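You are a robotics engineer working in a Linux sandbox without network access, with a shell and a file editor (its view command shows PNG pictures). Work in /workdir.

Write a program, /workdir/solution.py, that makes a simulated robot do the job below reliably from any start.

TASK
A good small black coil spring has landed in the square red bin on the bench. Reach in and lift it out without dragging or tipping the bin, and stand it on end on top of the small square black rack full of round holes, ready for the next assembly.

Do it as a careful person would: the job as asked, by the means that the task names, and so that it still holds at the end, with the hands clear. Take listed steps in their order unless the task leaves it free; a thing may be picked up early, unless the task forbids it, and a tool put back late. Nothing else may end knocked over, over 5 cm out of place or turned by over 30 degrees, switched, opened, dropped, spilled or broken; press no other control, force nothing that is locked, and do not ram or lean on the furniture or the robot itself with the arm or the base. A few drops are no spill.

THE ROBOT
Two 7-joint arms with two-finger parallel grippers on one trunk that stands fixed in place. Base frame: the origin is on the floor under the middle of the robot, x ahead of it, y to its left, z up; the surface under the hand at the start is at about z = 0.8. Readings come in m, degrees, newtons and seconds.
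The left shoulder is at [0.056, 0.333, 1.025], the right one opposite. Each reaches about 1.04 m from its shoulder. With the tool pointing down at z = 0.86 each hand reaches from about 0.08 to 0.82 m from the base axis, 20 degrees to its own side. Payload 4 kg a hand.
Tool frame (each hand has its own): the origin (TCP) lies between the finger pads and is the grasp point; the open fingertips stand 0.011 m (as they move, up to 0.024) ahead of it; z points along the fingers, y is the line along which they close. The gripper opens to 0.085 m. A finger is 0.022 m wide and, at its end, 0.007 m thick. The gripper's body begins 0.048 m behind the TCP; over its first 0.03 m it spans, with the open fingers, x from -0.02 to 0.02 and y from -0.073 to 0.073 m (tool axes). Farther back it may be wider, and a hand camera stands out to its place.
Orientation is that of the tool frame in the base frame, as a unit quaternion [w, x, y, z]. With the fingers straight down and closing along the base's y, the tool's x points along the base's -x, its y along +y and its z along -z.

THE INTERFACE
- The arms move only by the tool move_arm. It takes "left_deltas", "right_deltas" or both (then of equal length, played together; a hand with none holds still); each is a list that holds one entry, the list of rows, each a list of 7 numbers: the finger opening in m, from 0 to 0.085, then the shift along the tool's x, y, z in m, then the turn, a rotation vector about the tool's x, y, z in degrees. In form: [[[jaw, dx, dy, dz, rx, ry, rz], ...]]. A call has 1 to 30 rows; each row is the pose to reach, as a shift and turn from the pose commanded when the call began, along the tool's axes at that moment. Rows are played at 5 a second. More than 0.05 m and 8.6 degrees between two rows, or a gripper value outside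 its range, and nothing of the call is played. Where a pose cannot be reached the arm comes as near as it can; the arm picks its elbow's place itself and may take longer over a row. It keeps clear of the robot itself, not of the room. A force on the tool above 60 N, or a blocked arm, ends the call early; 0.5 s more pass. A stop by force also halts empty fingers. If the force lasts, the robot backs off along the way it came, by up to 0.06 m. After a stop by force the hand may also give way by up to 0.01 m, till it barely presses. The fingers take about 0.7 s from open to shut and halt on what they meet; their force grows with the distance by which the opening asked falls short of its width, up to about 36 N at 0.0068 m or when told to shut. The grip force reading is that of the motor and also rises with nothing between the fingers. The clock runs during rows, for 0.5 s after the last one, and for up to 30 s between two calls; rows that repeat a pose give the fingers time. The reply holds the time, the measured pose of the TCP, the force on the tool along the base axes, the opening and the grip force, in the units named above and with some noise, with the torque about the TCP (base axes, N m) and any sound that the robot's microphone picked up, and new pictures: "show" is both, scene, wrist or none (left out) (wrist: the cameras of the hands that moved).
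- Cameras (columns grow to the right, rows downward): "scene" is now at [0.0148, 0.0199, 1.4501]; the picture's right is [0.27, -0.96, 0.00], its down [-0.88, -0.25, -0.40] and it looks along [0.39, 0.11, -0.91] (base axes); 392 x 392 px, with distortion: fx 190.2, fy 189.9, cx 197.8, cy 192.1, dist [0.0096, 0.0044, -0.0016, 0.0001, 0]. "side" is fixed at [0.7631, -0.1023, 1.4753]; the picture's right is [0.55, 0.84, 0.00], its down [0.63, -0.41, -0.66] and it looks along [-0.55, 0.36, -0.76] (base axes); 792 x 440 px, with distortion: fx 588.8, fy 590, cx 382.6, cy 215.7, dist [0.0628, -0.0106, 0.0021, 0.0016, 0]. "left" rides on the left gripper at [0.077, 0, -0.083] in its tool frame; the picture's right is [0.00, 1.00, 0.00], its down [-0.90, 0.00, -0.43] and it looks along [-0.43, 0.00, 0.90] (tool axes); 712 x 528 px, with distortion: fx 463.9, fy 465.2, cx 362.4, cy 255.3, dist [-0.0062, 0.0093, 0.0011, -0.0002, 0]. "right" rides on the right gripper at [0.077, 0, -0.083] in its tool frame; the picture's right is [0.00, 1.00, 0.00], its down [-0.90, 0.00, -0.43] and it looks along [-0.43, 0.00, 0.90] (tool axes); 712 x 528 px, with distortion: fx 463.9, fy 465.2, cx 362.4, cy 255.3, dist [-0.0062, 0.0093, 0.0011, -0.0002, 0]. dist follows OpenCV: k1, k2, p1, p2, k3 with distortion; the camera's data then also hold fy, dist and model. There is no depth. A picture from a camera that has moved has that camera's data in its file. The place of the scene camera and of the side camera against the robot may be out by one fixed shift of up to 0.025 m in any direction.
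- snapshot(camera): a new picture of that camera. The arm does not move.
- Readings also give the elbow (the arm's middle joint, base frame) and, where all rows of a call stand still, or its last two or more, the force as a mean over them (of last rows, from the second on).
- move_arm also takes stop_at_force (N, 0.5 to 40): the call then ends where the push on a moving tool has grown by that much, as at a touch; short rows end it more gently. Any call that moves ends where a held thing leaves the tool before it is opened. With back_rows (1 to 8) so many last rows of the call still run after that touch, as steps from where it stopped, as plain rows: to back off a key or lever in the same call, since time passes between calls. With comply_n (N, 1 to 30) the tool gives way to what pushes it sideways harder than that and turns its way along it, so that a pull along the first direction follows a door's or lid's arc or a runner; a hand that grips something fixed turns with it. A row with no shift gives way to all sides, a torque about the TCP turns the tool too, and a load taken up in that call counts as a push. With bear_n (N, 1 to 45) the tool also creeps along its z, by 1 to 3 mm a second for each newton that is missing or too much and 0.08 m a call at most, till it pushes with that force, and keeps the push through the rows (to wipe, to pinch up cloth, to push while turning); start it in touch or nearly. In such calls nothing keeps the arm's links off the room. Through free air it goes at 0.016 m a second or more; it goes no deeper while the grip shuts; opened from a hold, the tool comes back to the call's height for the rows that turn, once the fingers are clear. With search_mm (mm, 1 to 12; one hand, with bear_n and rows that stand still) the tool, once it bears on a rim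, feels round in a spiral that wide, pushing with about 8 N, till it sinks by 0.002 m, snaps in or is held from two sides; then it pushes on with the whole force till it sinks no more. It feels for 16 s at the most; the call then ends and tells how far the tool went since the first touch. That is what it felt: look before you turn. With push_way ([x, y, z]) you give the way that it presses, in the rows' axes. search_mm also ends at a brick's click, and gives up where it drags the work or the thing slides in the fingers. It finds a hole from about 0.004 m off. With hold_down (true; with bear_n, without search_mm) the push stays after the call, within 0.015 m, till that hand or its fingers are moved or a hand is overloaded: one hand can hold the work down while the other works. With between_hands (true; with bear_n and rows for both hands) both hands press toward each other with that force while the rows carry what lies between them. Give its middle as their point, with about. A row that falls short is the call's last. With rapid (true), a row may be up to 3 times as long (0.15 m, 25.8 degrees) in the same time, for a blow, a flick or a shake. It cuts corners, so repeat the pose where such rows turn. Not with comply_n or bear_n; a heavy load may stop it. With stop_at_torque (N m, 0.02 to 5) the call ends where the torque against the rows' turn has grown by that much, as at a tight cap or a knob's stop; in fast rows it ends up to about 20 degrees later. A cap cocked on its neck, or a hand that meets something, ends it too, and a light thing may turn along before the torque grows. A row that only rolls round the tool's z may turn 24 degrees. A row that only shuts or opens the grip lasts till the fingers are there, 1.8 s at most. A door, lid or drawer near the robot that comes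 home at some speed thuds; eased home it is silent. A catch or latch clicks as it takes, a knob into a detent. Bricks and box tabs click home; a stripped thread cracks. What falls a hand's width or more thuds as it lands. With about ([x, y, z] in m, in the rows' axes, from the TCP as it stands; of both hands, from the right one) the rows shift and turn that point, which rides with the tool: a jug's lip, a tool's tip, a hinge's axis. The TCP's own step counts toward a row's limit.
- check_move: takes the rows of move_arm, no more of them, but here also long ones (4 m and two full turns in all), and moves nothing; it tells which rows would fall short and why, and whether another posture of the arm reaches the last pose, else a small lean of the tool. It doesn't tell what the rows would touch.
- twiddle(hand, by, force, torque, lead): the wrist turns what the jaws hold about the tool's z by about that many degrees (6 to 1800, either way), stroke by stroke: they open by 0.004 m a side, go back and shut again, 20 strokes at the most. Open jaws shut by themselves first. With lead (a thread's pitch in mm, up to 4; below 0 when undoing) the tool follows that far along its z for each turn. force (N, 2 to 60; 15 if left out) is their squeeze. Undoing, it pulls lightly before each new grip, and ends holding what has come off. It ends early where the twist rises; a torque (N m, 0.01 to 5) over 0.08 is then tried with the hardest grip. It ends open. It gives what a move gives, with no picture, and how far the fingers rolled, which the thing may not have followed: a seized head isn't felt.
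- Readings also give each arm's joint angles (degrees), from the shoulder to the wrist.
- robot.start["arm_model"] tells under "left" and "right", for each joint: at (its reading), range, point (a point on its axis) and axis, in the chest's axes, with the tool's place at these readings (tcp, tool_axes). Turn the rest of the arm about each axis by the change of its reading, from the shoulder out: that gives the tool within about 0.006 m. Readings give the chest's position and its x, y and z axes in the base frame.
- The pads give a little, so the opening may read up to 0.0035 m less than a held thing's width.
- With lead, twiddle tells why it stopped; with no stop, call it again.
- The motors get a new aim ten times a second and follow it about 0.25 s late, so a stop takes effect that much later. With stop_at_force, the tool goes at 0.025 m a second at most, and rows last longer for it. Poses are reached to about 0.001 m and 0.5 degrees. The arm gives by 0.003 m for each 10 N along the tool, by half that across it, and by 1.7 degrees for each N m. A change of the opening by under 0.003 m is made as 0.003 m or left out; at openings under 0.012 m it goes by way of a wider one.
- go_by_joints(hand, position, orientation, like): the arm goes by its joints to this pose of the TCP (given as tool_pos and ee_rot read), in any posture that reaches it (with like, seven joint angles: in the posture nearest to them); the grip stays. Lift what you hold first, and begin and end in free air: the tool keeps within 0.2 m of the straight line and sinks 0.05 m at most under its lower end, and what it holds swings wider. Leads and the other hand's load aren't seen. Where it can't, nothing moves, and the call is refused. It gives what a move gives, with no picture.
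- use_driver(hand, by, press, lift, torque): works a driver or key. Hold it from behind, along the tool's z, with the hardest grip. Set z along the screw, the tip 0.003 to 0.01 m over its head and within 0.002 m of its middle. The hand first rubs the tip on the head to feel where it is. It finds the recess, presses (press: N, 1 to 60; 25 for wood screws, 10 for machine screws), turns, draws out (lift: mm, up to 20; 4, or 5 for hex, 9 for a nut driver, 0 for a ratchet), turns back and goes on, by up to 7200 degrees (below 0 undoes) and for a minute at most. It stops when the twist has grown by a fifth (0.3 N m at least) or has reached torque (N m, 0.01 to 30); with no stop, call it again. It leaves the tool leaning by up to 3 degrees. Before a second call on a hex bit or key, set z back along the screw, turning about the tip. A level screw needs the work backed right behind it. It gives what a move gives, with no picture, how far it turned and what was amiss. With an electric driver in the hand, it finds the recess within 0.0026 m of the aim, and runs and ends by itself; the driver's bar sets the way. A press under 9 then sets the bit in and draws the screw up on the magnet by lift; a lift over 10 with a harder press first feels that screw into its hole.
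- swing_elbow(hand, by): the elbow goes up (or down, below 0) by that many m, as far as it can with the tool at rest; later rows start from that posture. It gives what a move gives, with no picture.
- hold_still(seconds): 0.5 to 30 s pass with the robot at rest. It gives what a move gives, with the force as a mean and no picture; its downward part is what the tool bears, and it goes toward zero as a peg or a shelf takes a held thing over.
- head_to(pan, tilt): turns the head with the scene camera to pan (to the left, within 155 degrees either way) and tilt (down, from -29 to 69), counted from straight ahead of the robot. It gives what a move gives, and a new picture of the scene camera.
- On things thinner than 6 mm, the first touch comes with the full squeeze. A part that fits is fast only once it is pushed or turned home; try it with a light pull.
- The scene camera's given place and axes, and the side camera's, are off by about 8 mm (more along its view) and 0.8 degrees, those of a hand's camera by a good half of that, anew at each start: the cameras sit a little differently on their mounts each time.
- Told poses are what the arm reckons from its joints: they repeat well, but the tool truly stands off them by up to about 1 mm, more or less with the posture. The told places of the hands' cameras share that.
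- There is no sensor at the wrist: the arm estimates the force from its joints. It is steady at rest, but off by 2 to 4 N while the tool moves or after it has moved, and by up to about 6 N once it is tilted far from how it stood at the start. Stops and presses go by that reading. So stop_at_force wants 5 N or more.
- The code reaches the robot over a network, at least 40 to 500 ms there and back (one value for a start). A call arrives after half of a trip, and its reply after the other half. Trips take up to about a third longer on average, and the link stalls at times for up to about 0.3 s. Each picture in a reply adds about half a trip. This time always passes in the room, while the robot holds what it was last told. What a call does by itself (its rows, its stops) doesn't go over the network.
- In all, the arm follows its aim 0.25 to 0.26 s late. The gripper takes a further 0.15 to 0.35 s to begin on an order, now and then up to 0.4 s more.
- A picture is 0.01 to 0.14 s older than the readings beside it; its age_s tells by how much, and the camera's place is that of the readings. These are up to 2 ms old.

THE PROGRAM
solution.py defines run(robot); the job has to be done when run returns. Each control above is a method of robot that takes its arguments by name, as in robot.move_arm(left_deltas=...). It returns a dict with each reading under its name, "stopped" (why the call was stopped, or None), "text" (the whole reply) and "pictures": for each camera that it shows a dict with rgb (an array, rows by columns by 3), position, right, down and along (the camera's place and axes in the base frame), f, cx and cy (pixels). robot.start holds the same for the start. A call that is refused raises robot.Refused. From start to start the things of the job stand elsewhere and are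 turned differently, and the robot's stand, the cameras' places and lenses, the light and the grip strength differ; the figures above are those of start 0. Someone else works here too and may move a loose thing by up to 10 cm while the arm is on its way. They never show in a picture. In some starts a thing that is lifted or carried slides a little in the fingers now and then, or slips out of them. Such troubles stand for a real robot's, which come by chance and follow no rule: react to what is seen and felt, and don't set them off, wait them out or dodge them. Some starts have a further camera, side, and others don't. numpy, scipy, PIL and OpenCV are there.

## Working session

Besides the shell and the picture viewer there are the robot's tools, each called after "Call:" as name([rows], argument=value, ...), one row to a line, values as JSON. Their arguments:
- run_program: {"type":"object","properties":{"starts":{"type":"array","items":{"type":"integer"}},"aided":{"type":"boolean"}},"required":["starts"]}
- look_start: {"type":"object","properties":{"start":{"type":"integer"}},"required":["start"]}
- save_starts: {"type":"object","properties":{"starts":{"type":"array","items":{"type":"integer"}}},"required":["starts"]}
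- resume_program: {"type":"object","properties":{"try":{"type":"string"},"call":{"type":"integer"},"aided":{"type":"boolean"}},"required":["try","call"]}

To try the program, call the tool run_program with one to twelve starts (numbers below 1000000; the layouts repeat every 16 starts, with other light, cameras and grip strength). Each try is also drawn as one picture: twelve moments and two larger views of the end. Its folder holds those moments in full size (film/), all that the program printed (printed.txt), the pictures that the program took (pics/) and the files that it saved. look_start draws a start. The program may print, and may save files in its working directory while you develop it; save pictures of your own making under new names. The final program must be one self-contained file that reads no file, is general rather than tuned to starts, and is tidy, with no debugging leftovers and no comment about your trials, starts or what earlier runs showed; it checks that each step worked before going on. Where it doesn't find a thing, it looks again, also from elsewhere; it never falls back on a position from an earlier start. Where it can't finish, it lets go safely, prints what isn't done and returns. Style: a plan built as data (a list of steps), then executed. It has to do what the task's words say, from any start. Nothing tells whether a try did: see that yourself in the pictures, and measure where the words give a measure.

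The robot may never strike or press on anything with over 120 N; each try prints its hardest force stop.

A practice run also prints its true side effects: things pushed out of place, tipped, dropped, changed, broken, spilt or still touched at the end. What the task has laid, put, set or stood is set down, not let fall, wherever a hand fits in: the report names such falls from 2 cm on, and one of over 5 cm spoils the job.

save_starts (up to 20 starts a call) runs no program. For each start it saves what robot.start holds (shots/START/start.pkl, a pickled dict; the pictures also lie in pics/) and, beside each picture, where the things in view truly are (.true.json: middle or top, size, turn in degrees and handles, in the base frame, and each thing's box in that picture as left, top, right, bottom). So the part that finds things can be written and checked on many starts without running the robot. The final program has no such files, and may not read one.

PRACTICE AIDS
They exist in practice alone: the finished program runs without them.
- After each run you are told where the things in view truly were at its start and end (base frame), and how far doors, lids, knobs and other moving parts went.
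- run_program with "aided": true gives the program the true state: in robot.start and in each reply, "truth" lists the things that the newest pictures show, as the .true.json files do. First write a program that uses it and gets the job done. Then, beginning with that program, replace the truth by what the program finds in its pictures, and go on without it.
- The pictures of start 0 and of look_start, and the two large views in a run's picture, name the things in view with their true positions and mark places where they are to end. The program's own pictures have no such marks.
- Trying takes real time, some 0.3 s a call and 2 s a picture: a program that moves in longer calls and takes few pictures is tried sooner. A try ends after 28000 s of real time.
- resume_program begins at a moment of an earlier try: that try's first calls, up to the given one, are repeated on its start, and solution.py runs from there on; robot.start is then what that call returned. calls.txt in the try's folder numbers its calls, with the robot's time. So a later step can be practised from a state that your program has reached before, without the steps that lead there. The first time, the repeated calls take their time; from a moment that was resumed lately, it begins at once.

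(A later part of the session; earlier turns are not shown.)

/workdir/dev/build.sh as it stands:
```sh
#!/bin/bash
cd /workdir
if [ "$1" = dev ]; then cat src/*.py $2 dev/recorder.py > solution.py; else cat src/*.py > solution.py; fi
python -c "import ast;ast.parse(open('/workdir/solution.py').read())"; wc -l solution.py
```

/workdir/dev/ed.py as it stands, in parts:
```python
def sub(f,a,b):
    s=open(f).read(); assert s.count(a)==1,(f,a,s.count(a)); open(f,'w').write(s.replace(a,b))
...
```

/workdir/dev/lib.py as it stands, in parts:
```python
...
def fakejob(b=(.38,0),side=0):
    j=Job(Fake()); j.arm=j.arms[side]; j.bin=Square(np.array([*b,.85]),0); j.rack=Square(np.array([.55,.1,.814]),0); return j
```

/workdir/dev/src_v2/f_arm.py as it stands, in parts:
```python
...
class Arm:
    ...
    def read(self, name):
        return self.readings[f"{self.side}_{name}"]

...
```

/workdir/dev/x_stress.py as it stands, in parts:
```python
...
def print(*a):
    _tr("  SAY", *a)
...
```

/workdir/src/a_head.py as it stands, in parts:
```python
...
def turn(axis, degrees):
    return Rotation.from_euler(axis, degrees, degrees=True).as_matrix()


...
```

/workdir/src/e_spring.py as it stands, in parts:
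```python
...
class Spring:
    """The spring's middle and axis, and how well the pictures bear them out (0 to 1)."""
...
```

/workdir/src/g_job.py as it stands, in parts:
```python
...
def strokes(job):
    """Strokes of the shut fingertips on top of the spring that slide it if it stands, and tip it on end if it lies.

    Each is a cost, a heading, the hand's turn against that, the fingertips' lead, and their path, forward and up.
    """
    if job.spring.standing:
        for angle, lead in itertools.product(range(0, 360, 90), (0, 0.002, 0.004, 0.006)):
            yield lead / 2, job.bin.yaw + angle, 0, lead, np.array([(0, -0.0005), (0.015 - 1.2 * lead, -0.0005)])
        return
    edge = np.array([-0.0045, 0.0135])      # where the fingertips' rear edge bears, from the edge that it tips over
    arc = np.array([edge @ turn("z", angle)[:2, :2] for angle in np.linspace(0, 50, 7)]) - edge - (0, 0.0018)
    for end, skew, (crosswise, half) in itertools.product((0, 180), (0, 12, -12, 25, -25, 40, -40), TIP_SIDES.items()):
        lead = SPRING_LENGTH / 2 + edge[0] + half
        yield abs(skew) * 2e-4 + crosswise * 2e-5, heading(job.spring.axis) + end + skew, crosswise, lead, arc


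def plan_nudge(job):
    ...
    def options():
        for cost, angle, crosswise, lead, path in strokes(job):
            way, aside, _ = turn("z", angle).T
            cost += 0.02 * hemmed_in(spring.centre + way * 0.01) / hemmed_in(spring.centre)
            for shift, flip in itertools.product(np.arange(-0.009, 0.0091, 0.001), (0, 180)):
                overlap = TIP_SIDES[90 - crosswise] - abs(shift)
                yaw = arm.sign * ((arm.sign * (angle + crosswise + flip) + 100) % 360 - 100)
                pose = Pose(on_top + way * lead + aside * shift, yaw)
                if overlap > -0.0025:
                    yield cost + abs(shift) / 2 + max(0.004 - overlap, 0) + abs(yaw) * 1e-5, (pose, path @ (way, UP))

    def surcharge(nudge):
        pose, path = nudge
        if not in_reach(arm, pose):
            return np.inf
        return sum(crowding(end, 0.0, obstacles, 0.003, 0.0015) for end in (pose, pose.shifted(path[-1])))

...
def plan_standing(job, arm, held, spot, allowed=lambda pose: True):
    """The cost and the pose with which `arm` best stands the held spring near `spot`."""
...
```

```bash
cd /workdir; cat src/c_rack.py src/d_stereo.py src/e_spring.py
```

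```text
# ---------------------------------------------------------------- finding the bin and the rack

@dataclass
class Square:
    """The bin or the rack: the middle of its top, and its turn."""
    top: np.ndarray
    yaw: float

    def local(self, points):
        return (points - self.top) @ turn("z", self.yaw)

    def covers(self, points, half):
        return np.abs(self.local(points)[..., :2]).max(-1) < half


def bin_walls(square):
    """Points on the inside of the bin's walls and on its rim."""
    rings = [(BIN_INNER, -depth) for depth in np.arange(0, BIN_HEIGHT - 0.002, 0.005)] + [(BIN_OUTER, 0)]
    wall = np.array([(half, along, z) for half, z in rings for along in np.linspace(-half, half, 28)])
    return np.vstack([wall @ turn("z", square.yaw + angle).T for angle in range(0, 360, 90)]) + square.top


def find_bin(view, bench, near, half):
    """The red square of the bin's size within `half` of `near`, or None."""
    step = half / 200
    points = grid(at_height(near, bench + BIN_HEIGHT), half, step)
    rgb, seen = view.sample(blur(view.rgb, 0.7), points)
    red = seen & (rgb[..., 0] > 1.65 * rgb[..., 1:].max(-1) + 3)
    outlines, _ = cv2.findContours(red.astype(np.uint8), cv2.RETR_EXTERNAL, cv2.CHAIN_APPROX_NONE)
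    for outline in sorted(outlines, key=cv2.contourArea, reverse=True):
        middle, size, angle = cv2.minAreaRect(outline)
        if cv2.contourArea(outline) * step ** 2 > 2 * BIN_OUTER ** 2 and max(size) * step < 3.4 * BIN_OUTER:
            return Square(points[0, 0] + np.r_[middle, 0] * step, (angle + 45) % 90 - 45)
    return None


def rack_guesses(view, bench, near, half):
    """Places of dark, colourless patches of the rack's size with lighter ground around, the likeliest first."""
    step = 0.004
    points = grid(at_height(near, bench + RACK_HEIGHT * 0.7), half, step)
    away = np.linalg.norm(grid(np.zeros(3), 0.06, step), axis=-1)
    core, ring = (np.float32(mask / mask.sum()) for mask in (away < 0.027, (away > 0.046) & (away < 0.06)))
    value, seen = view.sample(np.log(view.rgb.max(2).astype(np.float32) + 25), points)
    inside = cv2.filter2D(value, -1, core)
    uneven = np.sqrt(np.maximum(cv2.filter2D(value ** 2, -1, core) - inside ** 2, 0))
    around = ndimage.percentile_filter(value, 25, footprint=ring > 0)
    score = (around - inside - uneven) * (cv2.filter2D(np.float32(seen), -1, core) > 0.95)
    return [points[cell] for cell in peaks(score, 25, 0.2, 2)]


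def hole_pattern(points):
    """1 on the rack's top and 0 in its holes, at points in the rack's own axes."""
    to_hole = np.linalg.norm(points[..., None, :2] - HOLES, axis=-1).min(-1)
    return np.clip((to_hole - HOLE_RADIUS) / 0.0016 + 0.5, 0, 1).astype(np.float32)


def fit_rack(views, rack, free_height=False):
    """Slide the hole pattern till it matches the pictures; gives the rack and the match, 0 to 1."""
    face = grid(np.zeros(3), 0.027, 0.0006)
    pattern = hole_pattern(face)

    def placed(u):
        return Square(np.array([u[0], u[1], u[3] if free_height else rack.top[2]]), u[2])

    def match(u):
        trial, scores = placed(u), []
        for view in views:
            grey, seen = view.sample(view.grey, face @ turn("z", trial.yaw).T + trial.top)
            scores.append(correlation(np.log(grey[seen] + 10), pattern[seen]) if seen.mean() > 0.4 else 0.0)
        return np.mean(scores)

    count = 4 if free_height else 3
    start = np.array([rack.top[0], rack.top[1], rack.yaw, rack.top[2]])
    best, score = climb(match, start[:count], np.array([0.001, 0.001, 2.0, 0.002])[:count])
    return placed(best), score


def find_rack(view, bench, near, half, known=()):
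    """The rack within `half` of `near`, told by its holes, or None. `known` holds places to try as well."""
    step = 0.001
    points = grid(at_height(near, bench + RACK_HEIGHT), half + RACK_HALF, step)
    grey, _ = view.sample(view.grey, points)
    shade = np.log(blur(grey, 0.7) + 10)
    trials = []
    for yaw in range(0, 360, 6):
        face = grid(np.zeros(3), 0.036, step, -yaw)
        inside = np.float32(np.abs(face).max(-1) < 0.027)
        score = np.nan_to_num(cv2.matchTemplate(shade, hole_pattern(face), cv2.TM_CCOEFF_NORMED, mask=inside),
                              posinf=0, neginf=0)
        score[score > 1] = 0
        row, col = np.unravel_index(score.argmax(), score.shape)
        trials.append((score[row, col], Square(points[row + len(face) // 2, col + len(face) // 2], yaw)))
    trials.sort(key=lambda trial: -trial[0])
    fits = [fit_rack([view], trial) for trial in [*known, *(trial for _, trial in trials[:5])]]
    rack, score = max(fits, key=lambda fit: fit[1])
    return rack if score > 0.52 else None


# ---------------------------------------------------------------- what stands around

def sweep_heights(view, others, levels, shrink=0.625):
    """The points seen along the edges in `view`, each at the level where the other pictures agree with it."""
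    size = (round(view.grey.shape[1] * shrink), round(view.grey.shape[0] * shrink))
    lens = np.diag([shrink, shrink, 1]) @ view.lens

    def straightened(one):
        lookup = cv2.initUndistortRectifyMap(one.lens, one.dist, None, lens, size, cv2.CV_32FC1)
        return (cv2.remap(blur(np.sqrt(one.grey) * 16, 0.8), *lookup, cv2.INTER_LINEAR),
                cv2.erode(cv2.remap(np.uint8(one.free), *lookup, cv2.INTER_NEAREST), np.ones((7, 7)), borderValue=0))

    def from_level(one, z):
        return lens @ one.axes.T @ np.c_[np.eye(3)[:, :2], UP * z - one.eye]

    def mean(image):
        return cv2.blur(image, (7, 7))

    grey, free = straightened(view)
    middle = mean(grey)
    variance = mean(grey * grey) - middle ** 2 + 3
    pictures = [straightened(other) for other in others]
    scores = np.zeros((len(levels),) + grey.shape, np.float32)
    for score, z in zip(scores, levels):
        count = np.zeros_like(free)
        for other, (other_grey, other_free) in zip(others, pictures):
            warp = from_level(view, z) @ np.linalg.inv(from_level(other, z))
            moved = cv2.warpPerspective(other_grey, warp, size)
            seen = cv2.warpPerspective(other_free, warp, size, flags=cv2.INTER_NEAREST)
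            level = mean(moved)
            spread = variance + mean(moved * moved) - level ** 2 + 0.1 * (level - middle) ** 2
            score += np.maximum(2 * (mean(moved * grey) - level * middle) / spread, 0) * seen
            count += seen
        score /= np.maximum(count, np.float32(2.5))
    best, top = scores.argmax(0), scores.max(0)
    rival = np.zeros_like(top)
    for index, score in enumerate(scores):
        rival = np.maximum(rival, score * (np.abs(best - index) > 6))
    sure = (top > 0.56) & (top > rival + 0.1) & (free > 0)
    rows, cols = np.nonzero(sure)
    rays = np.c_[cols, rows, np.ones(len(rows))] @ np.linalg.inv(lens).T @ view.axes.T
    return view.eye + rays * ((levels[best[sure]] - view.eye[2]) / rays[:, 2])[:, None]


def map_obstacles(views, bench, near, half=0.3, step=0.005):
    """Points that fill whatever rises from the bench around `near`, as seen alike from several places."""
    eye_z = min(view.eye[2] for view in views)
    levels = eye_z - 1 / np.linspace(1 / (eye_z - bench + 0.015), 1 / 0.12, 120)
    tops = [sweep_heights(view, [other for other in views if other is not view], levels) for view in views[:5]]
    tops = [top[(top[:, 2] > bench + 0.02) & (np.abs(top - near)[:, :2].max(1) < half)] for top in tops]
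    trees = [cKDTree(top) for top in tops]
    kept = [top[sum(tree.query_ball_point(top, 0.004, return_length=True) >= 4 for tree in trees) >= 3]
            for top in tops]
    cells, counts = np.unique(np.round((np.vstack(kept) - UP * bench) / step).astype(int), axis=0, return_counts=True)
    cells = cells[counts >= 5]
    cells = cells[cKDTree(cells[:, :2]).query_ball_point(cells[:, :2], 3, return_length=True) >= 7]
    filled = {(x, y, below) for x, y, z in cells for below in (z, *range(4, z, 2))}
    return np.array(sorted(filled), float).reshape(-1, 3) * step + UP * bench


# ---------------------------------------------------------------- finding the spring

@dataclass
class Spring:
    """The spring's middle and axis, and how well the pictures bear them out (0 to 1)."""
    centre: np.ndarray
    axis: np.ndarray
    match: float = 0.0

    @property
    def lean(self):
        return np.degrees(np.arctan2(norm(self.axis[:2]), abs(self.axis[2])))

    @property
    def standing(self):
        return self.lean < 45

    @property
    def foot(self):
        lean = np.radians(self.lean)
        return self.centre[2] - np.cos(lean) * SPRING_LENGTH / 2 - np.sin(lean) * SPRING_RADIUS

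    def coils(self):
        """Rings that fill the spring's wall."""
        across = np.linalg.svd(self.axis[None])[2][1:]
        angles = np.linspace(0, 2 * np.pi, 24, endpoint=False)
        ring = np.c_[np.cos(angles), np.sin(angles)] @ across * (SPRING_RADIUS - WIRE / 2)
        return self.centre + ring + np.linspace(-0.5, 0.5, 9)[:, None, None] * (SPRING_LENGTH - WIRE) * self.axis


def darkness(view, point):
    """From 0 to 1: how much darker and bluer than the ground around it a thing of the spring's size is."""
    size = int(2.2 * SPRING_RADIUS * view.lens[0, 0] / norm(point - view.eye)) * 2 + 1
    chequer = np.uint8(np.indices(view.grey.shape).sum(0) % 2 * 255)   # has no say in a median
    ground = cv2.medianBlur(np.where(view.free[..., None] > 0, view.rgb, chequer[..., None]), size)
    red, _, blue = np.moveaxis(np.log((blur(view.rgb, 0.8) + 8) / (np.float32(ground) + 8)), -1, 0)
    return np.tanh(0.8 * np.maximum(-red, 0) + 0.7 * np.maximum(blue - red, 0))


def oddness(view, rack):
    """High where the rack's top does not look like bare top or hole."""
    rows, cols = np.indices(view.grey.shape)
    rays = view.rays(np.stack([cols, rows], -1)) @ view.axes.T
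    local = rack.local(view.eye + rays * (rack.top[2] - view.eye[2]) / np.minimum(rays[:, 2:], -1e-3))
    on_top = np.abs(local).max(1) < RACK_HALF - 0.003
    odd = np.zeros(len(local), np.float32)
    usable = on_top & (view.free.ravel() > 0)
    if usable.sum() > 100:
        rgb, local = blur(view.rgb, 1.0).reshape(-1, 3)[usable], local[usable]
        pattern = hole_pattern(local)
        terms = np.c_[np.ones(len(local)), pattern, pattern[:, None] * local[:, :2]]
        rest = rgb - terms @ np.linalg.lstsq(terms, rgb, rcond=None)[0]
        level = rgb[pattern > 0.9].mean() + 1
        tint = np.maximum(rest[:, 0] + rest[:, 2] - 2 * rest[:, 1], 0)
        odd[usable] = np.minimum((np.abs(rest.mean(1)) * np.abs(2 * pattern - 1) + 1.5 * tint) / level, 0.7)
    return blur(odd.reshape(view.grey.shape), 1.0)


def silhouette(coils, step, size):
    """A picture of the spring with its shaded bore, from its coils as they lie in that picture's plane."""
    fine = 4
    canvas = np.zeros((size * fine, size * fine), np.uint8)
    pixels = np.int32((coils * fine / step + (size * fine - 1) / 2) * 16)
    cv2.fillConvexPoly(canvas, cv2.convexHull(pixels.reshape(-1, 2)), 150, shift=4)
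    cv2.polylines(canvas, pixels, True, 255, int(WIRE * fine / step), shift=4)
    return blur(cv2.resize(canvas, (size, size), interpolation=cv2.INTER_AREA), 0.8)


def spring_match(looks, spring):
    """How well the spring's outline agrees with each (view, cue picture) in `looks`."""
    step = 0.0005
    patch = grid(np.zeros(3), 0.012, step)[..., :2]
    disc, coils, scores = np.linalg.norm(patch, axis=-1) < 0.012, spring.coils(), []
    for view, cue in looks:
        sight = spring.centre - view.eye
        right = np.cross(view.axes[:, 1], sight)
        across = np.array([right / norm(right), np.cross(sight, right) / norm(sight) / norm(right)])
        rays = coils - view.eye
        shape = silhouette(rays @ across.T * (sight @ sight / (rays @ sight))[..., None], step, len(patch))
        values, seen = view.sample(cue, spring.centre + patch @ across)
        used = seen & disc
        weight = blur(seen, 1.3) + 1e-6
        slopes = [np.array(np.gradient(blur(image * seen, 1.3) / weight))[:, used] for image in (values, shape)]
        scores.append(correlation(*slopes) if used.sum() > 0.55 * disc.sum() else 0.0)
    return float(np.mean(scores))


def resting(place, foot):
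    """The spring that stands at (x, y), or lies at (x, y, heading), on ground at height `foot`."""
    if len(place) == 2:
        return Spring(at_height(place, foot + SPRING_LENGTH / 2), UP)
    return Spring(at_height(place, foot + SPRING_RADIUS), turn("z", place[2])[:, 0])


def fit_spring(looks, near, foot):
    """The standing and the lying spring near `near`, resting at height `foot`, that fit the pictures best."""
    def match(place):
        return spring_match(looks, resting(place, foot))

    def fitted(*start):
        best, score = climb(match, np.array(start), np.array([0.0015, 0.0015, 15.0])[:len(start)])
        return replace(resting(best, foot), match=score)

    standing = fitted(near[0], near[1])
    x, y, _ = standing.centre
    yaw = max(range(0, 180, 15), key=lambda angle: match((x, y, angle)))
    return standing, likeliest([fitted(x, y, yaw), fitted(x, y, yaw + 90)])


def likeliest(springs):
    return max(springs, key=lambda spring: spring.match)


def springs_in(look, ground, half, yaw=0.0, possible=lambda point: True):
    """Springs that may rest in a level square around the point `ground`, the best match first."""
    def first_impression(point):
        places = [point[:2]] + [(*point[:2], angle) for angle in range(0, 180, 45)]
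        return max(spring_match([look], resting(place, ground[2])) for place in places)

    (view, cue), step, rim = look, 0.001, 14
    points = grid(ground + UP * SPRING_LENGTH / 2, half + rim * step, step, yaw)
    values, seen = view.sample(cue, points)
    away = np.linalg.norm(grid(np.zeros(3), 0.012, step), axis=-1)
    disc, ring = np.float32(away < SPRING_RADIUS), np.abs(away - 0.011) < 0.0005
    weights = disc * (away + 0.002) / (disc * (away + 0.002)).sum()
    score = cv2.filter2D(values, -1, weights) - ndimage.percentile_filter(values, 60, footprint=ring)
    score *= cv2.filter2D(np.float32(seen), -1, weights) > 0.9
    inner = np.s_[rim:-rim, rim:-rim]
    blobs = [points[inner][cell] for cell in peaks(score[inner], 11, 0.1, 80)]
    blobs = sorted(filter(possible, blobs), key=first_impression, reverse=True)
    found = [likeliest(fit_spring([look], point, ground[2])) for point in blobs[:4]]
    return sorted(found, key=lambda spring: -spring.match)
```

```bash
cd /workdir; cat dev/t_cov.py dev/x_stress.py dev/recorder.py dev/ed.py dev/tr.sh dev/ep.sh; ls; ls dev
```

```text
exec(open('/workdir/dev/lib.py').read())
j=fakejob(); t0=time.time(); n=0
for ax,O in (('S',[(20,30),(25,25),(30,30),(40.8,20),(40.8,40.8),(42,41)]),(0,[(0,0),(0,41),(43,0),(43,41),(30,41),(43,25)]),(10,[(0,40),(42,40)]),(45,[(0,39),(39,39),(30,39)]),(135,[(39,39),(30,39),(30,30)])):
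    for ox,oy in O:
      for sg in (-1,1):
        j.spring=resting(list(j.bin_floor[:2]+sg*np.array([ox,oy])/1000)+([] if ax=='S' else [ax]),.803); g=plan_nudge(j); n+=1
        if g is None: print(ax,sg*ox,sg*oy,'--'); continue
        p,path=g; d=p.position-j.spring.centre; w=path[-1]*(1,1,0); L=norm(w); w/=L
        if sg<0: print(ax,sg*ox,sg*oy,'yaw %.0f way %.0f len %.0f lead %.1f side %.1f'%(p.yaw,heading(w),L*1e3,d@w*1e3,np.cross(w,d)[2]*1e3), np.round(path[-1][2]*1e3,1))
print((time.time()-t0)/n)


# ======== DEV: put the spring somewhere awkward, let the program recover
EPISODES = 5
KINDS = ["bin", "bin", "bin", "way", "rack"]
import builtins
def print(*a):
    _tr("  SAY", *a)
def _true(job):
    o = job.robot.move_arm(**job.arm.deltas([job.arm.pose] * 5), show="both")
    T = {t["name"]: t for t in o["truth"]}
    return T.get("coil spring"), T.get("reject bin")
def _state(job):
    t, b = _true(job)
    if not t: return "unseen"
    c = np.array(t["centre"]); r = job.rack.local(c)[:2] * 1000; q = job.bin.local(c)[:2] * 1000
    where = "rack%s" % np.round(r) if job.on_rack(c) else "bin%s" % np.round(q) if job.bin.covers(c, BIN_OUTER) else "bench%s" % c[:2]
    return "%s z%.3f tilt %s axis %.0f bin %s" % (where, c[2], t["tilt"], (t["yaw"] + 90 - job.bin.yaw) % 180, b and b["centre"][:2])
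_run0 = run
def run(robot):
    global Job
    job = Job(robot); J0 = Job
    class J(J0):
        def __new__(c, r): return job
    Job = J
    rng = np.random.default_rng(int(abs(robot.start["left_tool_pos"][0]) * 1e5))
    _run0(robot)
    builtins.print("first:", _state(job)); del PLAN[:4]
    for i in range(EPISODES):
        arm = job.arm
        try:
            _tr("INJECT")
            for f in (find_spring, choose_grip, reach_for_spring, grip_spring, lift_spring): f(job)
            kind = rng.choice(KINDS)
            spot = {"bin": job.bin.top + np.r_[rng.choice([-1, 1], 2) * rng.uniform(.005, .035, 2), 0], "rack": job.rack.top + np.r_[rng.uniform(-.01, .01, 2), 0], "way": job.bin.top + (job.rack.top - job.bin.top) * rng.uniform(.4, .8)}[kind]
            pose = Pose(np.zeros(3), 0, rng.choice([0, 20, 25]))
            if kind == "rack":
                pose = Pose(np.zeros(3), arm.sign * 150, -57); spot = at_height(spot, 0.829)
            else: spot = at_height(spot, 0.872)
            pose = pose.shifted(spot - pose.to_base(job.held.centre))
            if kind == "rack": job.travel(pose.backed(HOVER))
            job.travel(pose)
            job.spring = Spring(spot, UP); job.held = None; arm.grip(0.04)
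            if kind == "rack": arm.move(pose.backed(HOVER))
        except Setback as e:
            _tr("  SETBACK", e); kind = "failed inject"
            if job.held: job.held = None; arm.grip(0.04)
        before = _state(job); t0 = job.robot.last["time_s"]; _tr("EPISODE", i, kind, before); job.drag = np.zeros(3)
        _run0(robot)
        after = _state(job); _tr("RESULT", i, after)
        builtins.print(i, kind, before, "->", after, "%.0fs" % (job.robot.last["time_s"] - t0))
        if after == "unseen": break


# ======== DEV ONLY
import pickle as _pk, time as _tm, sys as _sys, traceback as _tb
np.set_printoptions(precision=4, suppress=True, linewidth=200)
_LOG = []
def _tr(*a):
    with open('trace.txt', 'a') as f: f.write(' '.join(map(str, a)) + '\n')
class _Rec:
    def __init__(s, r):
        s.r = r; s.start = dict(r.start, pictures=r.start.get('pictures') or {}); s.Refused = r.Refused; s.T = {}; s.upd(r.start)
    def upd(s, o):
        for t in o.get('truth', []) or []:
            if t['name'] in ('coil spring', 'black pin rack', 'reject bin') and t['centre'][2] > 0:
                p = s.T.get(t['name'])
                if p is None or np.abs(np.array(t['centre']) - p['centre']).max() > 0.0015 or abs(t.get('tilt', 0) - p.get('tilt', 0)) > 4:
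                    _tr('      TRUE', t['name'], t['centre'], t.get('yaw'), t.get('tilt')); s.T[t['name']] = t
    def __getattr__(s, n):
        def f(**k):
            o = getattr(s.r, n)(**k)
            fr = [x.name for x in _tb.extract_stack()[:-1] if x.name not in ('f', 'run', '_run', '<module>', 'w')][-3:]
            if n in ('move_arm', 'go_by_joints'):
                sd = k.get('hand') or ('left' if 'left_deltas' in k else 'right')
                ax = Rotation.from_quat(np.roll(o[sd + '_ee_rot'], -1)).as_matrix()
                _tr('   ', '/'.join(fr), sd, 't', o['time_s'], o[sd + '_tool_pos'], np.round(Rotation.from_matrix(ax @ TOOL_DOWN).as_euler('ZYX', degrees=True) * (1, -1, -1)), 'w', o[sd + '_width'], 'F', o[sd + '_wrist_force'], (o['stopped'] or '')[:110], [l for l in o['text'].split('\n') if 'sound' in l or 'heard' in l or 'short' in l] or '')
            elif n == 'check_move':
                if 'short' in o['text'] and len(o) > 3: _tr('    check', o['text'][:150])
            else: _tr('   ', '/'.join(fr), n, k)
            s.last = o; s.upd(o)
            return o
        return f
_look = Arm.look
def _l(s):
    v = _look(s); fr = [x.name for x in _tb.extract_stack()[:-1]]
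    _LOG.append(dict(tag='/'.join(fr[fr.index('w') + 1:]) if 'w' in fr else '', picture=v.picture, mount=s.mount, pose=(v.pose.position, *v.pose.angles), opening=v.opening, truth=s.robot.last.get('truth'), side=s.side))
    return v
Arm.look = _l
_fs = fit_spring
def fit_spring(looks, *a, **k):
    r = _fs(looks, *a, **k)
    b = likeliest(r)
    if b.match > 0.62 or len(looks) > 1 or _tb.extract_stack()[-2].name == 'confirm_spring': _tr('      fit', len(looks), b.centre, 'S%.2f L%.2f@%.0f' % (r[0].match, r[1].match, heading(r[1].axis)))
    return r
_run = run
def run(robot):
    jobs = []
    def wrap(name, a):
        def w(job):
            jobs[:] = [job]; t = _tm.process_time(); _tr('STEP', name)
            try: a(job)
            except Setback as e:
                _tr('  SETBACK', e)
                if e.resume: e.resume = W[e.resume]
                raise
            finally: _tr('  cpu %.1f' % (_tm.process_time() - t), *([job.goal.position, job.goal.angles] if a in (reach_for_spring, carry_spring) and job.goal else []), *([job.rack.top] if a in (survey, carry_spring) and job.rack else []), *([job.bin.top, round(job.bin.yaw, 1)] if a is find_spring else []))
        return w
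    W = {a: wrap(n, a) for n, a, _, _ in PLAN}
    PLAN[:] = [Step(n, W[a], W[f], r) for n, a, f, r in PLAN]
    try: _run(_Rec(robot))
    finally:
        j = jobs[0]
        _pk.dump(dict(log=_LOG, clutter=j.clutter, bin=j.bin and (j.bin.top, j.bin.yaw), rack=j.rack and (j.rack.top, j.rack.yaw)), open('log.pkl', 'wb'))
def sub(f,a,b):
    s=open(f).read(); assert s.count(a)==1,(f,a,s.count(a)); open(f,'w').write(s.replace(a,b))
def between(f,a,b,new):
    s=open(f).read(); i=s.index(a); j=s.index(b,i) if b else len(s); open(f,'w').write(s[:i]+new+s[j:])
A,B,C,D,E_,F,G,H=['/workdir/src/'+n+'.py' for n in('a_head','b_view','c_rack','d_stereo','e_spring','f_arm','g_job','h_steps')]
#!/bin/bash
# compact trace from the first search for the spring
sed -n "/STEP ${2:-find the spring}/,\$p" /workdir/runs/$1/trace.txt | grep -v -e 'snapshot' -e '^  cpu [0-9.]*$' | sed -e 's/_run_code\///; s/ F \[[^]]*\]//; s/stopped in row \([0-9]*\) ([a-z]* hand): \(.\{22\}\).*/STOP\1 \2/; s/  */ /g' | cut -c1-150 | head -${3:-70}
#!/bin/bash
# ep.sh RUN EPISODE [pattern] [lines]
sed -n "/^EPISODE $2 /,/^RESULT $2 /p" /workdir/runs/$1/trace.txt | grep -E "${3:-EPISODE|RESULT|SAY|TRUE|fit [23]|touch_down|slide_spring/move|grip_spring|cpu.*\[}" | sed -e 's/_run_code\///; s/stopped in row \([0-9]*\) ([a-z]* hand): \(.\{22\}\).*/STOP\1 \2/; s/  */ /g; s/TRUE coil spring/TRUE/' | cut -c1-160 | head -${4:-50}
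common.py
dev
m_left.png
m_right.png
m_scene.png
m_side.png
pics
runs
shots
solution.py
src
start0
v.png
v2.png
v3.png
base.py
build.sh
ds.py
ed.py
ep.sh
geo.py
lib.py
mounts.pkl
mounts_old.pkl
obst.pkl
proto.py
recorder.py
solution_aided.py
src_v1
src_v2
t_c2.py
t_cal.py
t_cf.py
t_chk.py
t_cov.py
t_crop.py
t_guess.py
t_inv.py
t_m.py
t_n.py
t_n2.py
t_n3.py
t_n4.py
t_ov.py
t_pad.py
t_rk.py
t_sp.py
t_st.py
t_x.py
tr.sh
x_collect.py
x_drag.py
x_geo.py
x_roll.py
x_stress.py
```

```bash
cd /workdir/dev; cat > /tmp/e1.py <<'EOF'
from ed import *
sub(G,"""        for angle, lead in itertools.product(range(0, 360, 90), (0, 0.002, 0.004, 0.006)):
            yield lead / 2, job.bin.yaw + angle, 0, lead, np.array([(0, -0.0005), (0.015 - 1.2 * lead, -0.0005)])
""","""        for angle, lead in itertools.product(range(0, 360, 90), (0, 0.002, 0.004, 0.006, 0.008, 0.009)):
            yield lead / 2, job.bin.yaw + angle, 0, lead, np.array([(0, -0.0005), (0.015 - lead / 2, -0.0005)])
""")
sub(G,"if overlap > -0.0025:","if overlap > -0.0035:")
sub(G,"abs(skew) * 2e-4 + crosswise * 2e-5","abs(skew) * 4e-4 + crosswise * 2e-5")
EOF
PYTHONPATH=. python /tmp/e1.py; python t_cov.py; cat lib.py | head -60
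```

```text
S -20 -30 yaw 90 way 90 len 15 lead 0.0 side 0.0 -0.5
S -25 -25 yaw 0 way 0 len 15 lead 0.0 side -0.0 -0.5
S -30 -30 yaw 0 way 0 len 15 lead 0.0 side 1.0 -0.5
S -40.8 -20 yaw 0 way 0 len 10 lead 9.0 side -0.0 -0.5
S -40.8 -40.8 --
S 40.8 40.8 --
S -42 -41 --
S 42 41 --
0 0 0 yaw 0 way 180 len 12 lead 11.5 side -0.0 -3.2
0 0 -41 yaw 90 way 180 len 12 lead 6.5 side -7.0 -3.2
0 -43 0 yaw 0 way 0 len 12 lead 11.5 side -0.0 -3.2
0 -43 -41 yaw 0 way 0 len 12 lead 11.5 side 9.0 -3.2
0 -30 -41 yaw 90 way 0 len 12 lead 6.5 side 7.0 -3.2
0 -43 -25 yaw 0 way 0 len 12 lead 11.5 side -0.0 -3.2
10 0 -40 yaw 100 way 10 len 12 lead 6.5 side 7.0 -3.2
10 -42 -40 yaw 10 way 10 len 12 lead 11.5 side 6.0 -3.2
45 0 -39 yaw 45 way 45 len 12 lead 11.5 side 1.0 -3.2
45 -39 -39 yaw 45 way 45 len 12 lead 11.5 side -0.0 -3.2
45 -30 -39 yaw 45 way 45 len 12 lead 11.5 side -0.0 -3.2
135 -39 -39 yaw 5 way 95 len 12 lead 6.5 side -6.0 -3.2
135 -30 -39 yaw 20 way 110 len 12 lead 6.5 side -3.0 -3.2
135 -30 -30 yaw -5 way -5 len 12 lead 11.5 side 1.0 -3.2
0.3576373040676117
import glob,pickle,time,sys,os
sys.path.insert(0,'/workdir')
for f in sorted(glob.glob('/workdir/src/*.py')): exec(compile(open(f).read(),f,'exec'))
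np.set_printoptions(precision=4,suppress=True,linewidth=170)
def truth(l,n):
    for t in l.get('truth') or []:
        if t['name']==n and t['centre'][2]>0.7: return t
def getlog(r): return pickle.load(open(glob.glob(f'/workdir/runs/{r}')[-1]+'/log.pkl','rb'))
def mk(e,mount=None): return View(e['picture'],e['mount'] if mount is None else mount,Pose(*e['pose']),e['opening'])
class Fake:
    start={'chest position':[0,0,1.025],'pictures':{},**{s+k:v for s in('left','right') for k,v in {'_tool_pos':[.4,0,1.],'_ee_rot':[0,0,1,0],'_width':.085}.items()}}
    def check_move(s,**k): return {}
def fakejob(b=(.38,0),side=0):
    j=Job(Fake()); j.arm=j.arms[side]; j.bin=Square(np.array([*b,.85]),0); j.rack=Square(np.array([.55,.1,.814]),0); return j
```

```bash
cd /workdir/dev; cat > /tmp/e1.py <<'EOF'
from ed import *
sub(G,"(0, 0.002, 0.004, 0.006, 0.008, 0.009)):","np.arange(0, 0.0101, 0.002)):")
sub(G,"np.arange(-0.009, 0.0091, 0.001), (0, 180)):","np.arange(-0.01, 0.0101, 0.001), (0, 180)):")
sub(G,"""                if overlap > -0.0035:
                    yield cost""","""                yield cost""")
sub(G,"obstacles, 0.003, 0.0015) for end","obstacles, 0.003, 0.001) for end")
EOF
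PYTHONPATH=. python /tmp/e1.py; python t_cov.py; cat > /tmp/t2.py <<'EOF'
exec(open('/workdir/dev/lib.py').read())
j=fakejob()
for pitch in (0,15,-22):
    held=Spring(np.array([0,0,0.0165]), turn('y',pitch)[:,2])
    c,p=plan_standing(j,j.arm,held,j.bin_floor); print(pitch,c,p)
EOF
python /tmp/t2.py
```

```text
S -20 -30 yaw 90 way 90 len 15 lead 0.0 side 0.0 -0.5
S -25 -25 yaw 0 way 0 len 15 lead 0.0 side -0.0 -0.5
S -30 -30 yaw 0 way 0 len 15 lead 0.0 side 1.0 -0.5
S -40.8 -20 yaw 0 way 0 len 10 lead 10.0 side -0.0 -0.5
S -40.8 -40.8 yaw 0 way 0 len 11 lead 8.0 side 9.0 -0.5
S -42 -41 yaw 0 way 0 len 10 lead 10.0 side 9.0 -0.5
0 0 0 yaw 0 way 180 len 12 lead 11.5 side -0.0 -3.2
0 0 -41 yaw 90 way 180 len 12 lead 6.5 side -7.0 -3.2
0 -43 0 yaw 0 way 0 len 12 lead 11.5 side -0.0 -3.2
0 -43 -41 yaw 0 way 0 len 12 lead 11.5 side 9.0 -3.2
0 -30 -41 yaw 90 way 0 len 12 lead 6.5 side 7.0 -3.2
0 -43 -25 yaw 0 way 0 len 12 lead 11.5 side -0.0 -3.2
10 0 -40 yaw 100 way 10 len 12 lead 6.5 side 7.0 -3.2
10 -42 -40 yaw 10 way 10 len 12 lead 11.5 side 6.0 -3.2
45 0 -39 yaw 45 way 45 len 12 lead 11.5 side 1.0 -3.2
45 -39 -39 yaw 45 way 45 len 12 lead 11.5 side -0.0 -3.2
45 -30 -39 yaw 45 way 45 len 12 lead 11.5 side -0.0 -3.2
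135 -39 -39 yaw 5 way 95 len 12 lead 6.5 side -6.0 -3.2
135 -30 -39 yaw 20 way 110 len 12 lead 6.5 side -3.0 -3.2
135 -30 -30 yaw -5 way -5 len 12 lead 11.5 side 1.0 -3.2
0.376885324716568
0 0.031903362335730295 Pose(position=array([ 0.3763, -0.004 ,  0.8282]), yaw=40, pitch=-9, roll=0.0)
15 0.0301033623357303 Pose(position=array([0.3837, 0.004 , 0.8282]), yaw=40, pitch=9, roll=0.0)
-22 0.06430336233573031 Pose(position=array([0.3763, 0.004 , 0.8282]), yaw=-40, pitch=-9, roll=0.0)
```

```bash
cd /workdir; dev/build.sh dev dev/x_stress.py; ls runs | tail -3
```

```text
1410 solution.py
016_start1
017_start1
018_start1
```

Call:
run_program(starts=[1,5,36], aided=true)

```text
start 1: the program ran to its end; ended at 1417 s after 738 calls; force stops 0; side effects: none; picture: runs/019_start1/film.png
truly, at the start (base frame, m): coil spring middle [0.307, 0.0, 0.808], turned -90.0 degrees; black pin rack middle [0.529, 0.046, 0.807], turned -170.0 degrees; reject bin middle [0.307, 0.0, 0.825], turned -90.0 degrees; workpiece pallet middle [0.532, -0.26, 0.823], turned -90.0 degrees; cylinder housing middle [0.462, 0.275, 0.814], turned -90.0 degrees; roller bearing middle [0.592, 0.275, 0.813], turned -90.0 degrees; housing tray middle [0.462, 0.315, 0.814], turned -90.0 degrees; cylinder housing middle [0.698, -0.194, 0.825], turned -90.0 degrees; bearing tray middle [0.592, 0.315, 0.814], turned -90.0 degrees; cylinder housing middle [0.462, 0.355, 0.814], turned -90.0 degrees; index card middle [0.442, 0.06, 0.801], turned -90.0 degrees; roller bearing middle [0.592, 0.355, 0.813], turned -90.0 degrees; clear spring tube middle [0.777, -0.041, 0.94], turned -90.0 degrees; magazine pusher middle [0.747, -0.197, 0.825], slid to -0.0 (shut 0.0, open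 0.052); housing cap middle [0.447, 0.425, 0.825], turned -90.0 degrees; assembled cylinder middle [0.447, 0.425, 0.811], turned -90.0 degrees
truly, at the end (base frame, m): coil spring middle [0.526, 0.048, 0.819], turned 99.0 degrees; black pin rack middle [0.527, 0.047, 0.807], turned -170.0 degrees; reject bin middle [0.304, -0.001, 0.825], turned -90.0 degrees; index card middle [0.442, 0.06, 0.801], turned -90.0 degrees; clear spring tube middle [0.777, -0.041, 0.94], turned -90.0 degrees; roller bearing middle [0.592, 0.275, 0.813], turned -90.0 degrees; cylinder housing middle [0.462, 0.275, 0.814], turned -90.0 degrees; bearing tray middle [0.592, 0.315, 0.814], turned -90.0 degrees; housing tray middle [0.462, 0.315, 0.814], turned -90.0 degrees; cylinder housing middle [0.698, -0.194, 0.825], turned -90.0 degrees; workpiece pallet middle [0.532, -0.26, 0.823], turned -90.0 degrees; roller bearing middle [0.592, 0.355, 0.813], turned -90.0 degrees; magazine pusher middle [0.747, -0.197, 0.825], slid to -0.0 (shut 0.0, open 0.052); cylinder housing middle [0.462, 0.355, 0.814], turned -90.0 degrees; short air hose middle [0.873, 0.192, 0.852]; housing cap middle [0.447, 0.425, 0.825], turned -90.0 degrees
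truly, parts that move: magazine pusher slides from 0 (shut) to 52 (open) mm: -0 at the start, -0 to -0 on the way, -0 at the end; left cupboard door turns from 0 (shut) to 110 (open) degrees: 0 at the start, 0 to 0 on the way, 0 at the end; right cupboard door turns from 0 (shut) to 110 (open) degrees: 0 at the start, 0 to 0 on the way, 0 at the end
first: rack[-1.  2.] z0.819 tilt 0 axis 45 bin [0.307, 0.0]
0 bin bin[ 12. -26.] z0.810 tilt 90 axis 45 bin [0.307, 0.0] -> rack[2. 1.] z0.819 tilt 0 axis 23 bin [0.306, -0.001] 97s
1 bin bin[ 40. -22.] z0.808 tilt 180 axis 154 bin [0.306, -0.001] -> rack[ 1. -1.] z0.819 tilt 180 axis 54 bin [0.303, -0.001] 132s
2 rack rack[ 8. -5.] z0.821 tilt 90 axis 134 bin [0.303, -0.001] -> rack[-0. -1.] z0.819 tilt 180 axis 19 bin [0.303, -0.001] 474s
3 bin bin[19. 35.] z0.810 tilt 90 axis 64 bin [0.304, -0.001] -> rack[ 1. -1.] z0.819 tilt 0 axis 90 bin [0.304, -0.001] 91s
4 bin bin[-20. -29.] z0.808 tilt 0 axis 95 bin [0.304, -0.001] -> rack[ 1. -1.] z0.819 tilt 0 axis 9 bin [0.304, -0.001] 58s

start 5: the program ran to its end; ended at 1509 s after 858 calls; force stops 0; side effects: spring tipped; spring was dropped, not set down; picture: runs/019_start5/film.png
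truly, at the start (base frame, m): coil spring middle [0.271, -0.05, 0.808], turned -90.0 degrees; black pin rack middle [0.399, -0.129, 0.807], turned -1.0 degrees; reject bin middle [0.271, -0.05, 0.825], turned -90.0 degrees; workpiece pallet middle [0.532, -0.31, 0.823], turned -90.0 degrees; index card middle [0.406, 0.01, 0.801], turned -90.0 degrees; clear spring tube middle [0.777, -0.091, 0.94], turned -90.0 degrees; roller bearing middle [0.556, 0.225, 0.813], turned -90.0 degrees; cylinder housing middle [0.426, 0.225, 0.814], turned -90.0 degrees; cylinder housing middle [0.698, -0.244, 0.825], turned -90.0 degrees; bearing tray middle [0.556, 0.265, 0.814], turned -90.0 degrees; housing tray middle [0.426, 0.265, 0.814], turned -90.0 degrees; magazine pusher middle [0.747, -0.247, 0.825], slid to -0.0 (shut 0.0, open 0.052); roller bearing middle [0.556, 0.305, 0.813], turned -90.0 degrees; cylinder housing middle [0.426, 0.305, 0.814], turned -90.0 degrees; short air hose middle [0.873, 0.142, 0.852]; housing cap middle [0.411, 0.375, 0.825], turned -90.0 degrees
truly, at the end (base frame, m): coil spring middle [0.459, -0.04, 0.807], turned -11.0 degrees; black pin rack middle [0.399, -0.129, 0.807], turned -1.0 degrees; reject bin middle [0.271, -0.05, 0.825], turned -90.0 degrees; index card middle [0.406, 0.01, 0.801], turned -90.0 degrees; cylinder housing middle [0.426, 0.225, 0.814], turned -90.0 degrees; housing tray middle [0.426, 0.265, 0.814], turned -90.0 degrees; housing cap middle [0.411, 0.375, 0.825], turned -90.0 degrees; housing cap middle [0.416, 0.45, 0.825], turned -90.0 degrees; assembled cylinder middle [0.411, 0.375, 0.811], turned -90.0 degrees; cylinder housing middle [0.426, 0.305, 0.814], turned -90.0 degrees; assembled cylinder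 middle [0.416, 0.45, 0.811], turned -90.0 degrees; cylinder housing middle [0.416, 0.525, 0.812], turned -90.0 degrees; roller bearing middle [0.556, 0.305, 0.813], turned -90.0 degrees; roller bearing middle [0.556, 0.225, 0.813], turned -90.0 degrees; passed tray middle [0.551, 0.45, 0.814], turned -90.0 degrees; bearing tray middle [0.556, 0.265, 0.814], turned -90.0 degrees
truly, parts that move: magazine pusher slides from 0 (shut) to 52 (open) mm: -0 at the start, -0 to -0 on the way, -0 at the end
first: rack[ 0. -1.] z0.819 tilt 0 axis 112 bin [0.271, -0.05]
0 bin unseen -> rack[-1. -1.] z0.819 tilt 180 axis 157 bin [0.271, -0.05] 55s
1 failed inject rack[-20.  11.] z0.819 tilt 180 axis 158 bin [0.271, -0.05] -> rack[-0. -1.] z0.819 tilt 180 axis 157 bin [0.271, -0.05] 78s
2 bin bin[12. 11.] z0.810 tilt 90 axis 85 bin [0.271, -0.05] -> rack[ 1. -1.] z0.819 tilt 0 axis 157 bin [0.271, -0.05] 120s
3 way bench[ 0.459 -0.04 ] z0.807 tilt 90 axis 79 bin [0.271, -0.05] -> bench[ 0.459 -0.04 ] z0.807 tilt 90 axis 79 bin [0.271, -0.05] 427s
4 failed inject bench[ 0.459 -0.04 ] z0.807 tilt 90 axis 79 bin [0.271, -0.05] -> bench[ 0.459 -0.04 ] z0.807 tilt 90 axis 79 bin [0.271, -0.05] 430s

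start 36: the program ran to its end; ended at 959 s after 458 calls; force stops 0; side effects: none; picture: runs/019_start36/film.png
truly, at the start (base frame, m): coil spring middle [0.313, -0.05, 0.808], turned -90.0 degrees; black pin rack middle [0.556, 0.066, 0.807], turned -108.0 degrees; reject bin middle [0.313, -0.05, 0.825], turned -90.0 degrees; cylinder housing middle [0.468, 0.225, 0.814], turned -90.0 degrees; housing tray middle [0.468, 0.265, 0.814], turned -90.0 degrees; cylinder housing middle [0.468, 0.305, 0.814], turned -90.0 degrees; index card middle [0.448, 0.01, 0.801], turned -90.0 degrees; roller bearing middle [0.598, 0.225, 0.813], turned -90.0 degrees; housing cap middle [0.453, 0.375, 0.825], turned -90.0 degrees; bearing tray middle [0.598, 0.265, 0.814], turned -90.0 degrees; roller bearing middle [0.598, 0.305, 0.813], turned -90.0 degrees; assembled cylinder middle [0.453, 0.375, 0.811], turned -90.0 degrees; workpiece pallet middle [0.532, -0.31, 0.823], turned -90.0 degrees; housing cap middle [0.458, 0.45, 0.825], turned -90.0 degrees; assembled cylinder middle [0.458, 0.45, 0.811], turned -90.0 degrees; clear spring tube middle [0.777, -0.091, 0.94], turned -90.0 degrees
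truly, at the end (base frame, m): coil spring middle [0.552, 0.067, 0.819], turned 68.0 degrees; black pin rack middle [0.553, 0.067, 0.807], turned -108.0 degrees; reject bin middle [0.314, -0.049, 0.825], turned -90.0 degrees; index card middle [0.448, 0.01, 0.801], turned -90.0 degrees; roller bearing middle [0.598, 0.225, 0.813], turned -90.0 degrees; cylinder housing middle [0.468, 0.225, 0.814], turned -90.0 degrees; bearing tray middle [0.598, 0.265, 0.814], turned -90.0 degrees; housing tray middle [0.468, 0.265, 0.814], turned -90.0 degrees; roller bearing middle [0.598, 0.305, 0.813], turned -90.0 degrees; clear spring tube middle [0.777, -0.091, 0.94], turned -90.0 degrees; cylinder housing middle [0.468, 0.305, 0.814], turned -90.0 degrees; short air hose middle [0.873, 0.142, 0.852]; housing cap middle [0.453, 0.375, 0.825], turned -90.0 degrees; assembled cylinder middle [0.453, 0.375, 0.811], turned -90.0 degrees; cylinder housing middle [0.698, -0.244, 0.825], turned -90.0 degrees; workpiece pallet middle [0.532, -0.31, 0.823], turned -90.0 degrees
truly, parts that move: left cupboard door turns from 0 (shut) to 110 (open) degrees: 0 at the start, 0 to 0 on the way, 0 at the end; right cupboard door turns from 0 (shut) to 110 (open) degrees: 0 at the start, 0 to 0 on the way, 0 at the end; magazine pusher slides from 0 (shut) to 52 (open) mm: -0 at the start, -0 to -0 on the way, -0 at the end; robot arm waist turns from 0 (shut) to 120 (open) degrees: -0 at the start, -0 to -0 on the way, -0 at the end; arm home button slides from 0 (shut) to 3 (open) mm: -0 at the start, -0 to -0 on the way, -0 at the end
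first: rack[0. 2.] z0.819 tilt 0 axis 157 bin [0.313, -0.05]
0 failed inject rack[ 13. -18.] z0.819 tilt 0 axis 157 bin [0.313, -0.05] -> rack[1. 1.] z0.819 tilt 0 axis 157 bin [0.313, -0.05] 56s
1 failed inject rack[0. 1.] z0.819 tilt 0 axis 157 bin [0.313, -0.05] -> rack[-1.  0.] z0.819 tilt 0 axis 158 bin [0.313, -0.05] 57s
2 rack rack[-2. -1.] z0.821 tilt 90 axis 148 bin [0.313, -0.05] -> rack[1. 0.] z0.819 tilt 0 axis 132 bin [0.313, -0.05] 239s
3 bin bin[-1. 38.] z0.810 tilt 90 axis 161 bin [0.313, -0.05] -> rack[-1.  1.] z0.819 tilt 180 axis 113 bin [0.313, -0.05] 133s
4 bin bin[-9. 18.] z0.810 tilt 90 axis 41 bin [0.313, -0.05] -> rack[ 1. -0.] z0.819 tilt 0 axis 158 bin [0.314, -0.049] 102s
```

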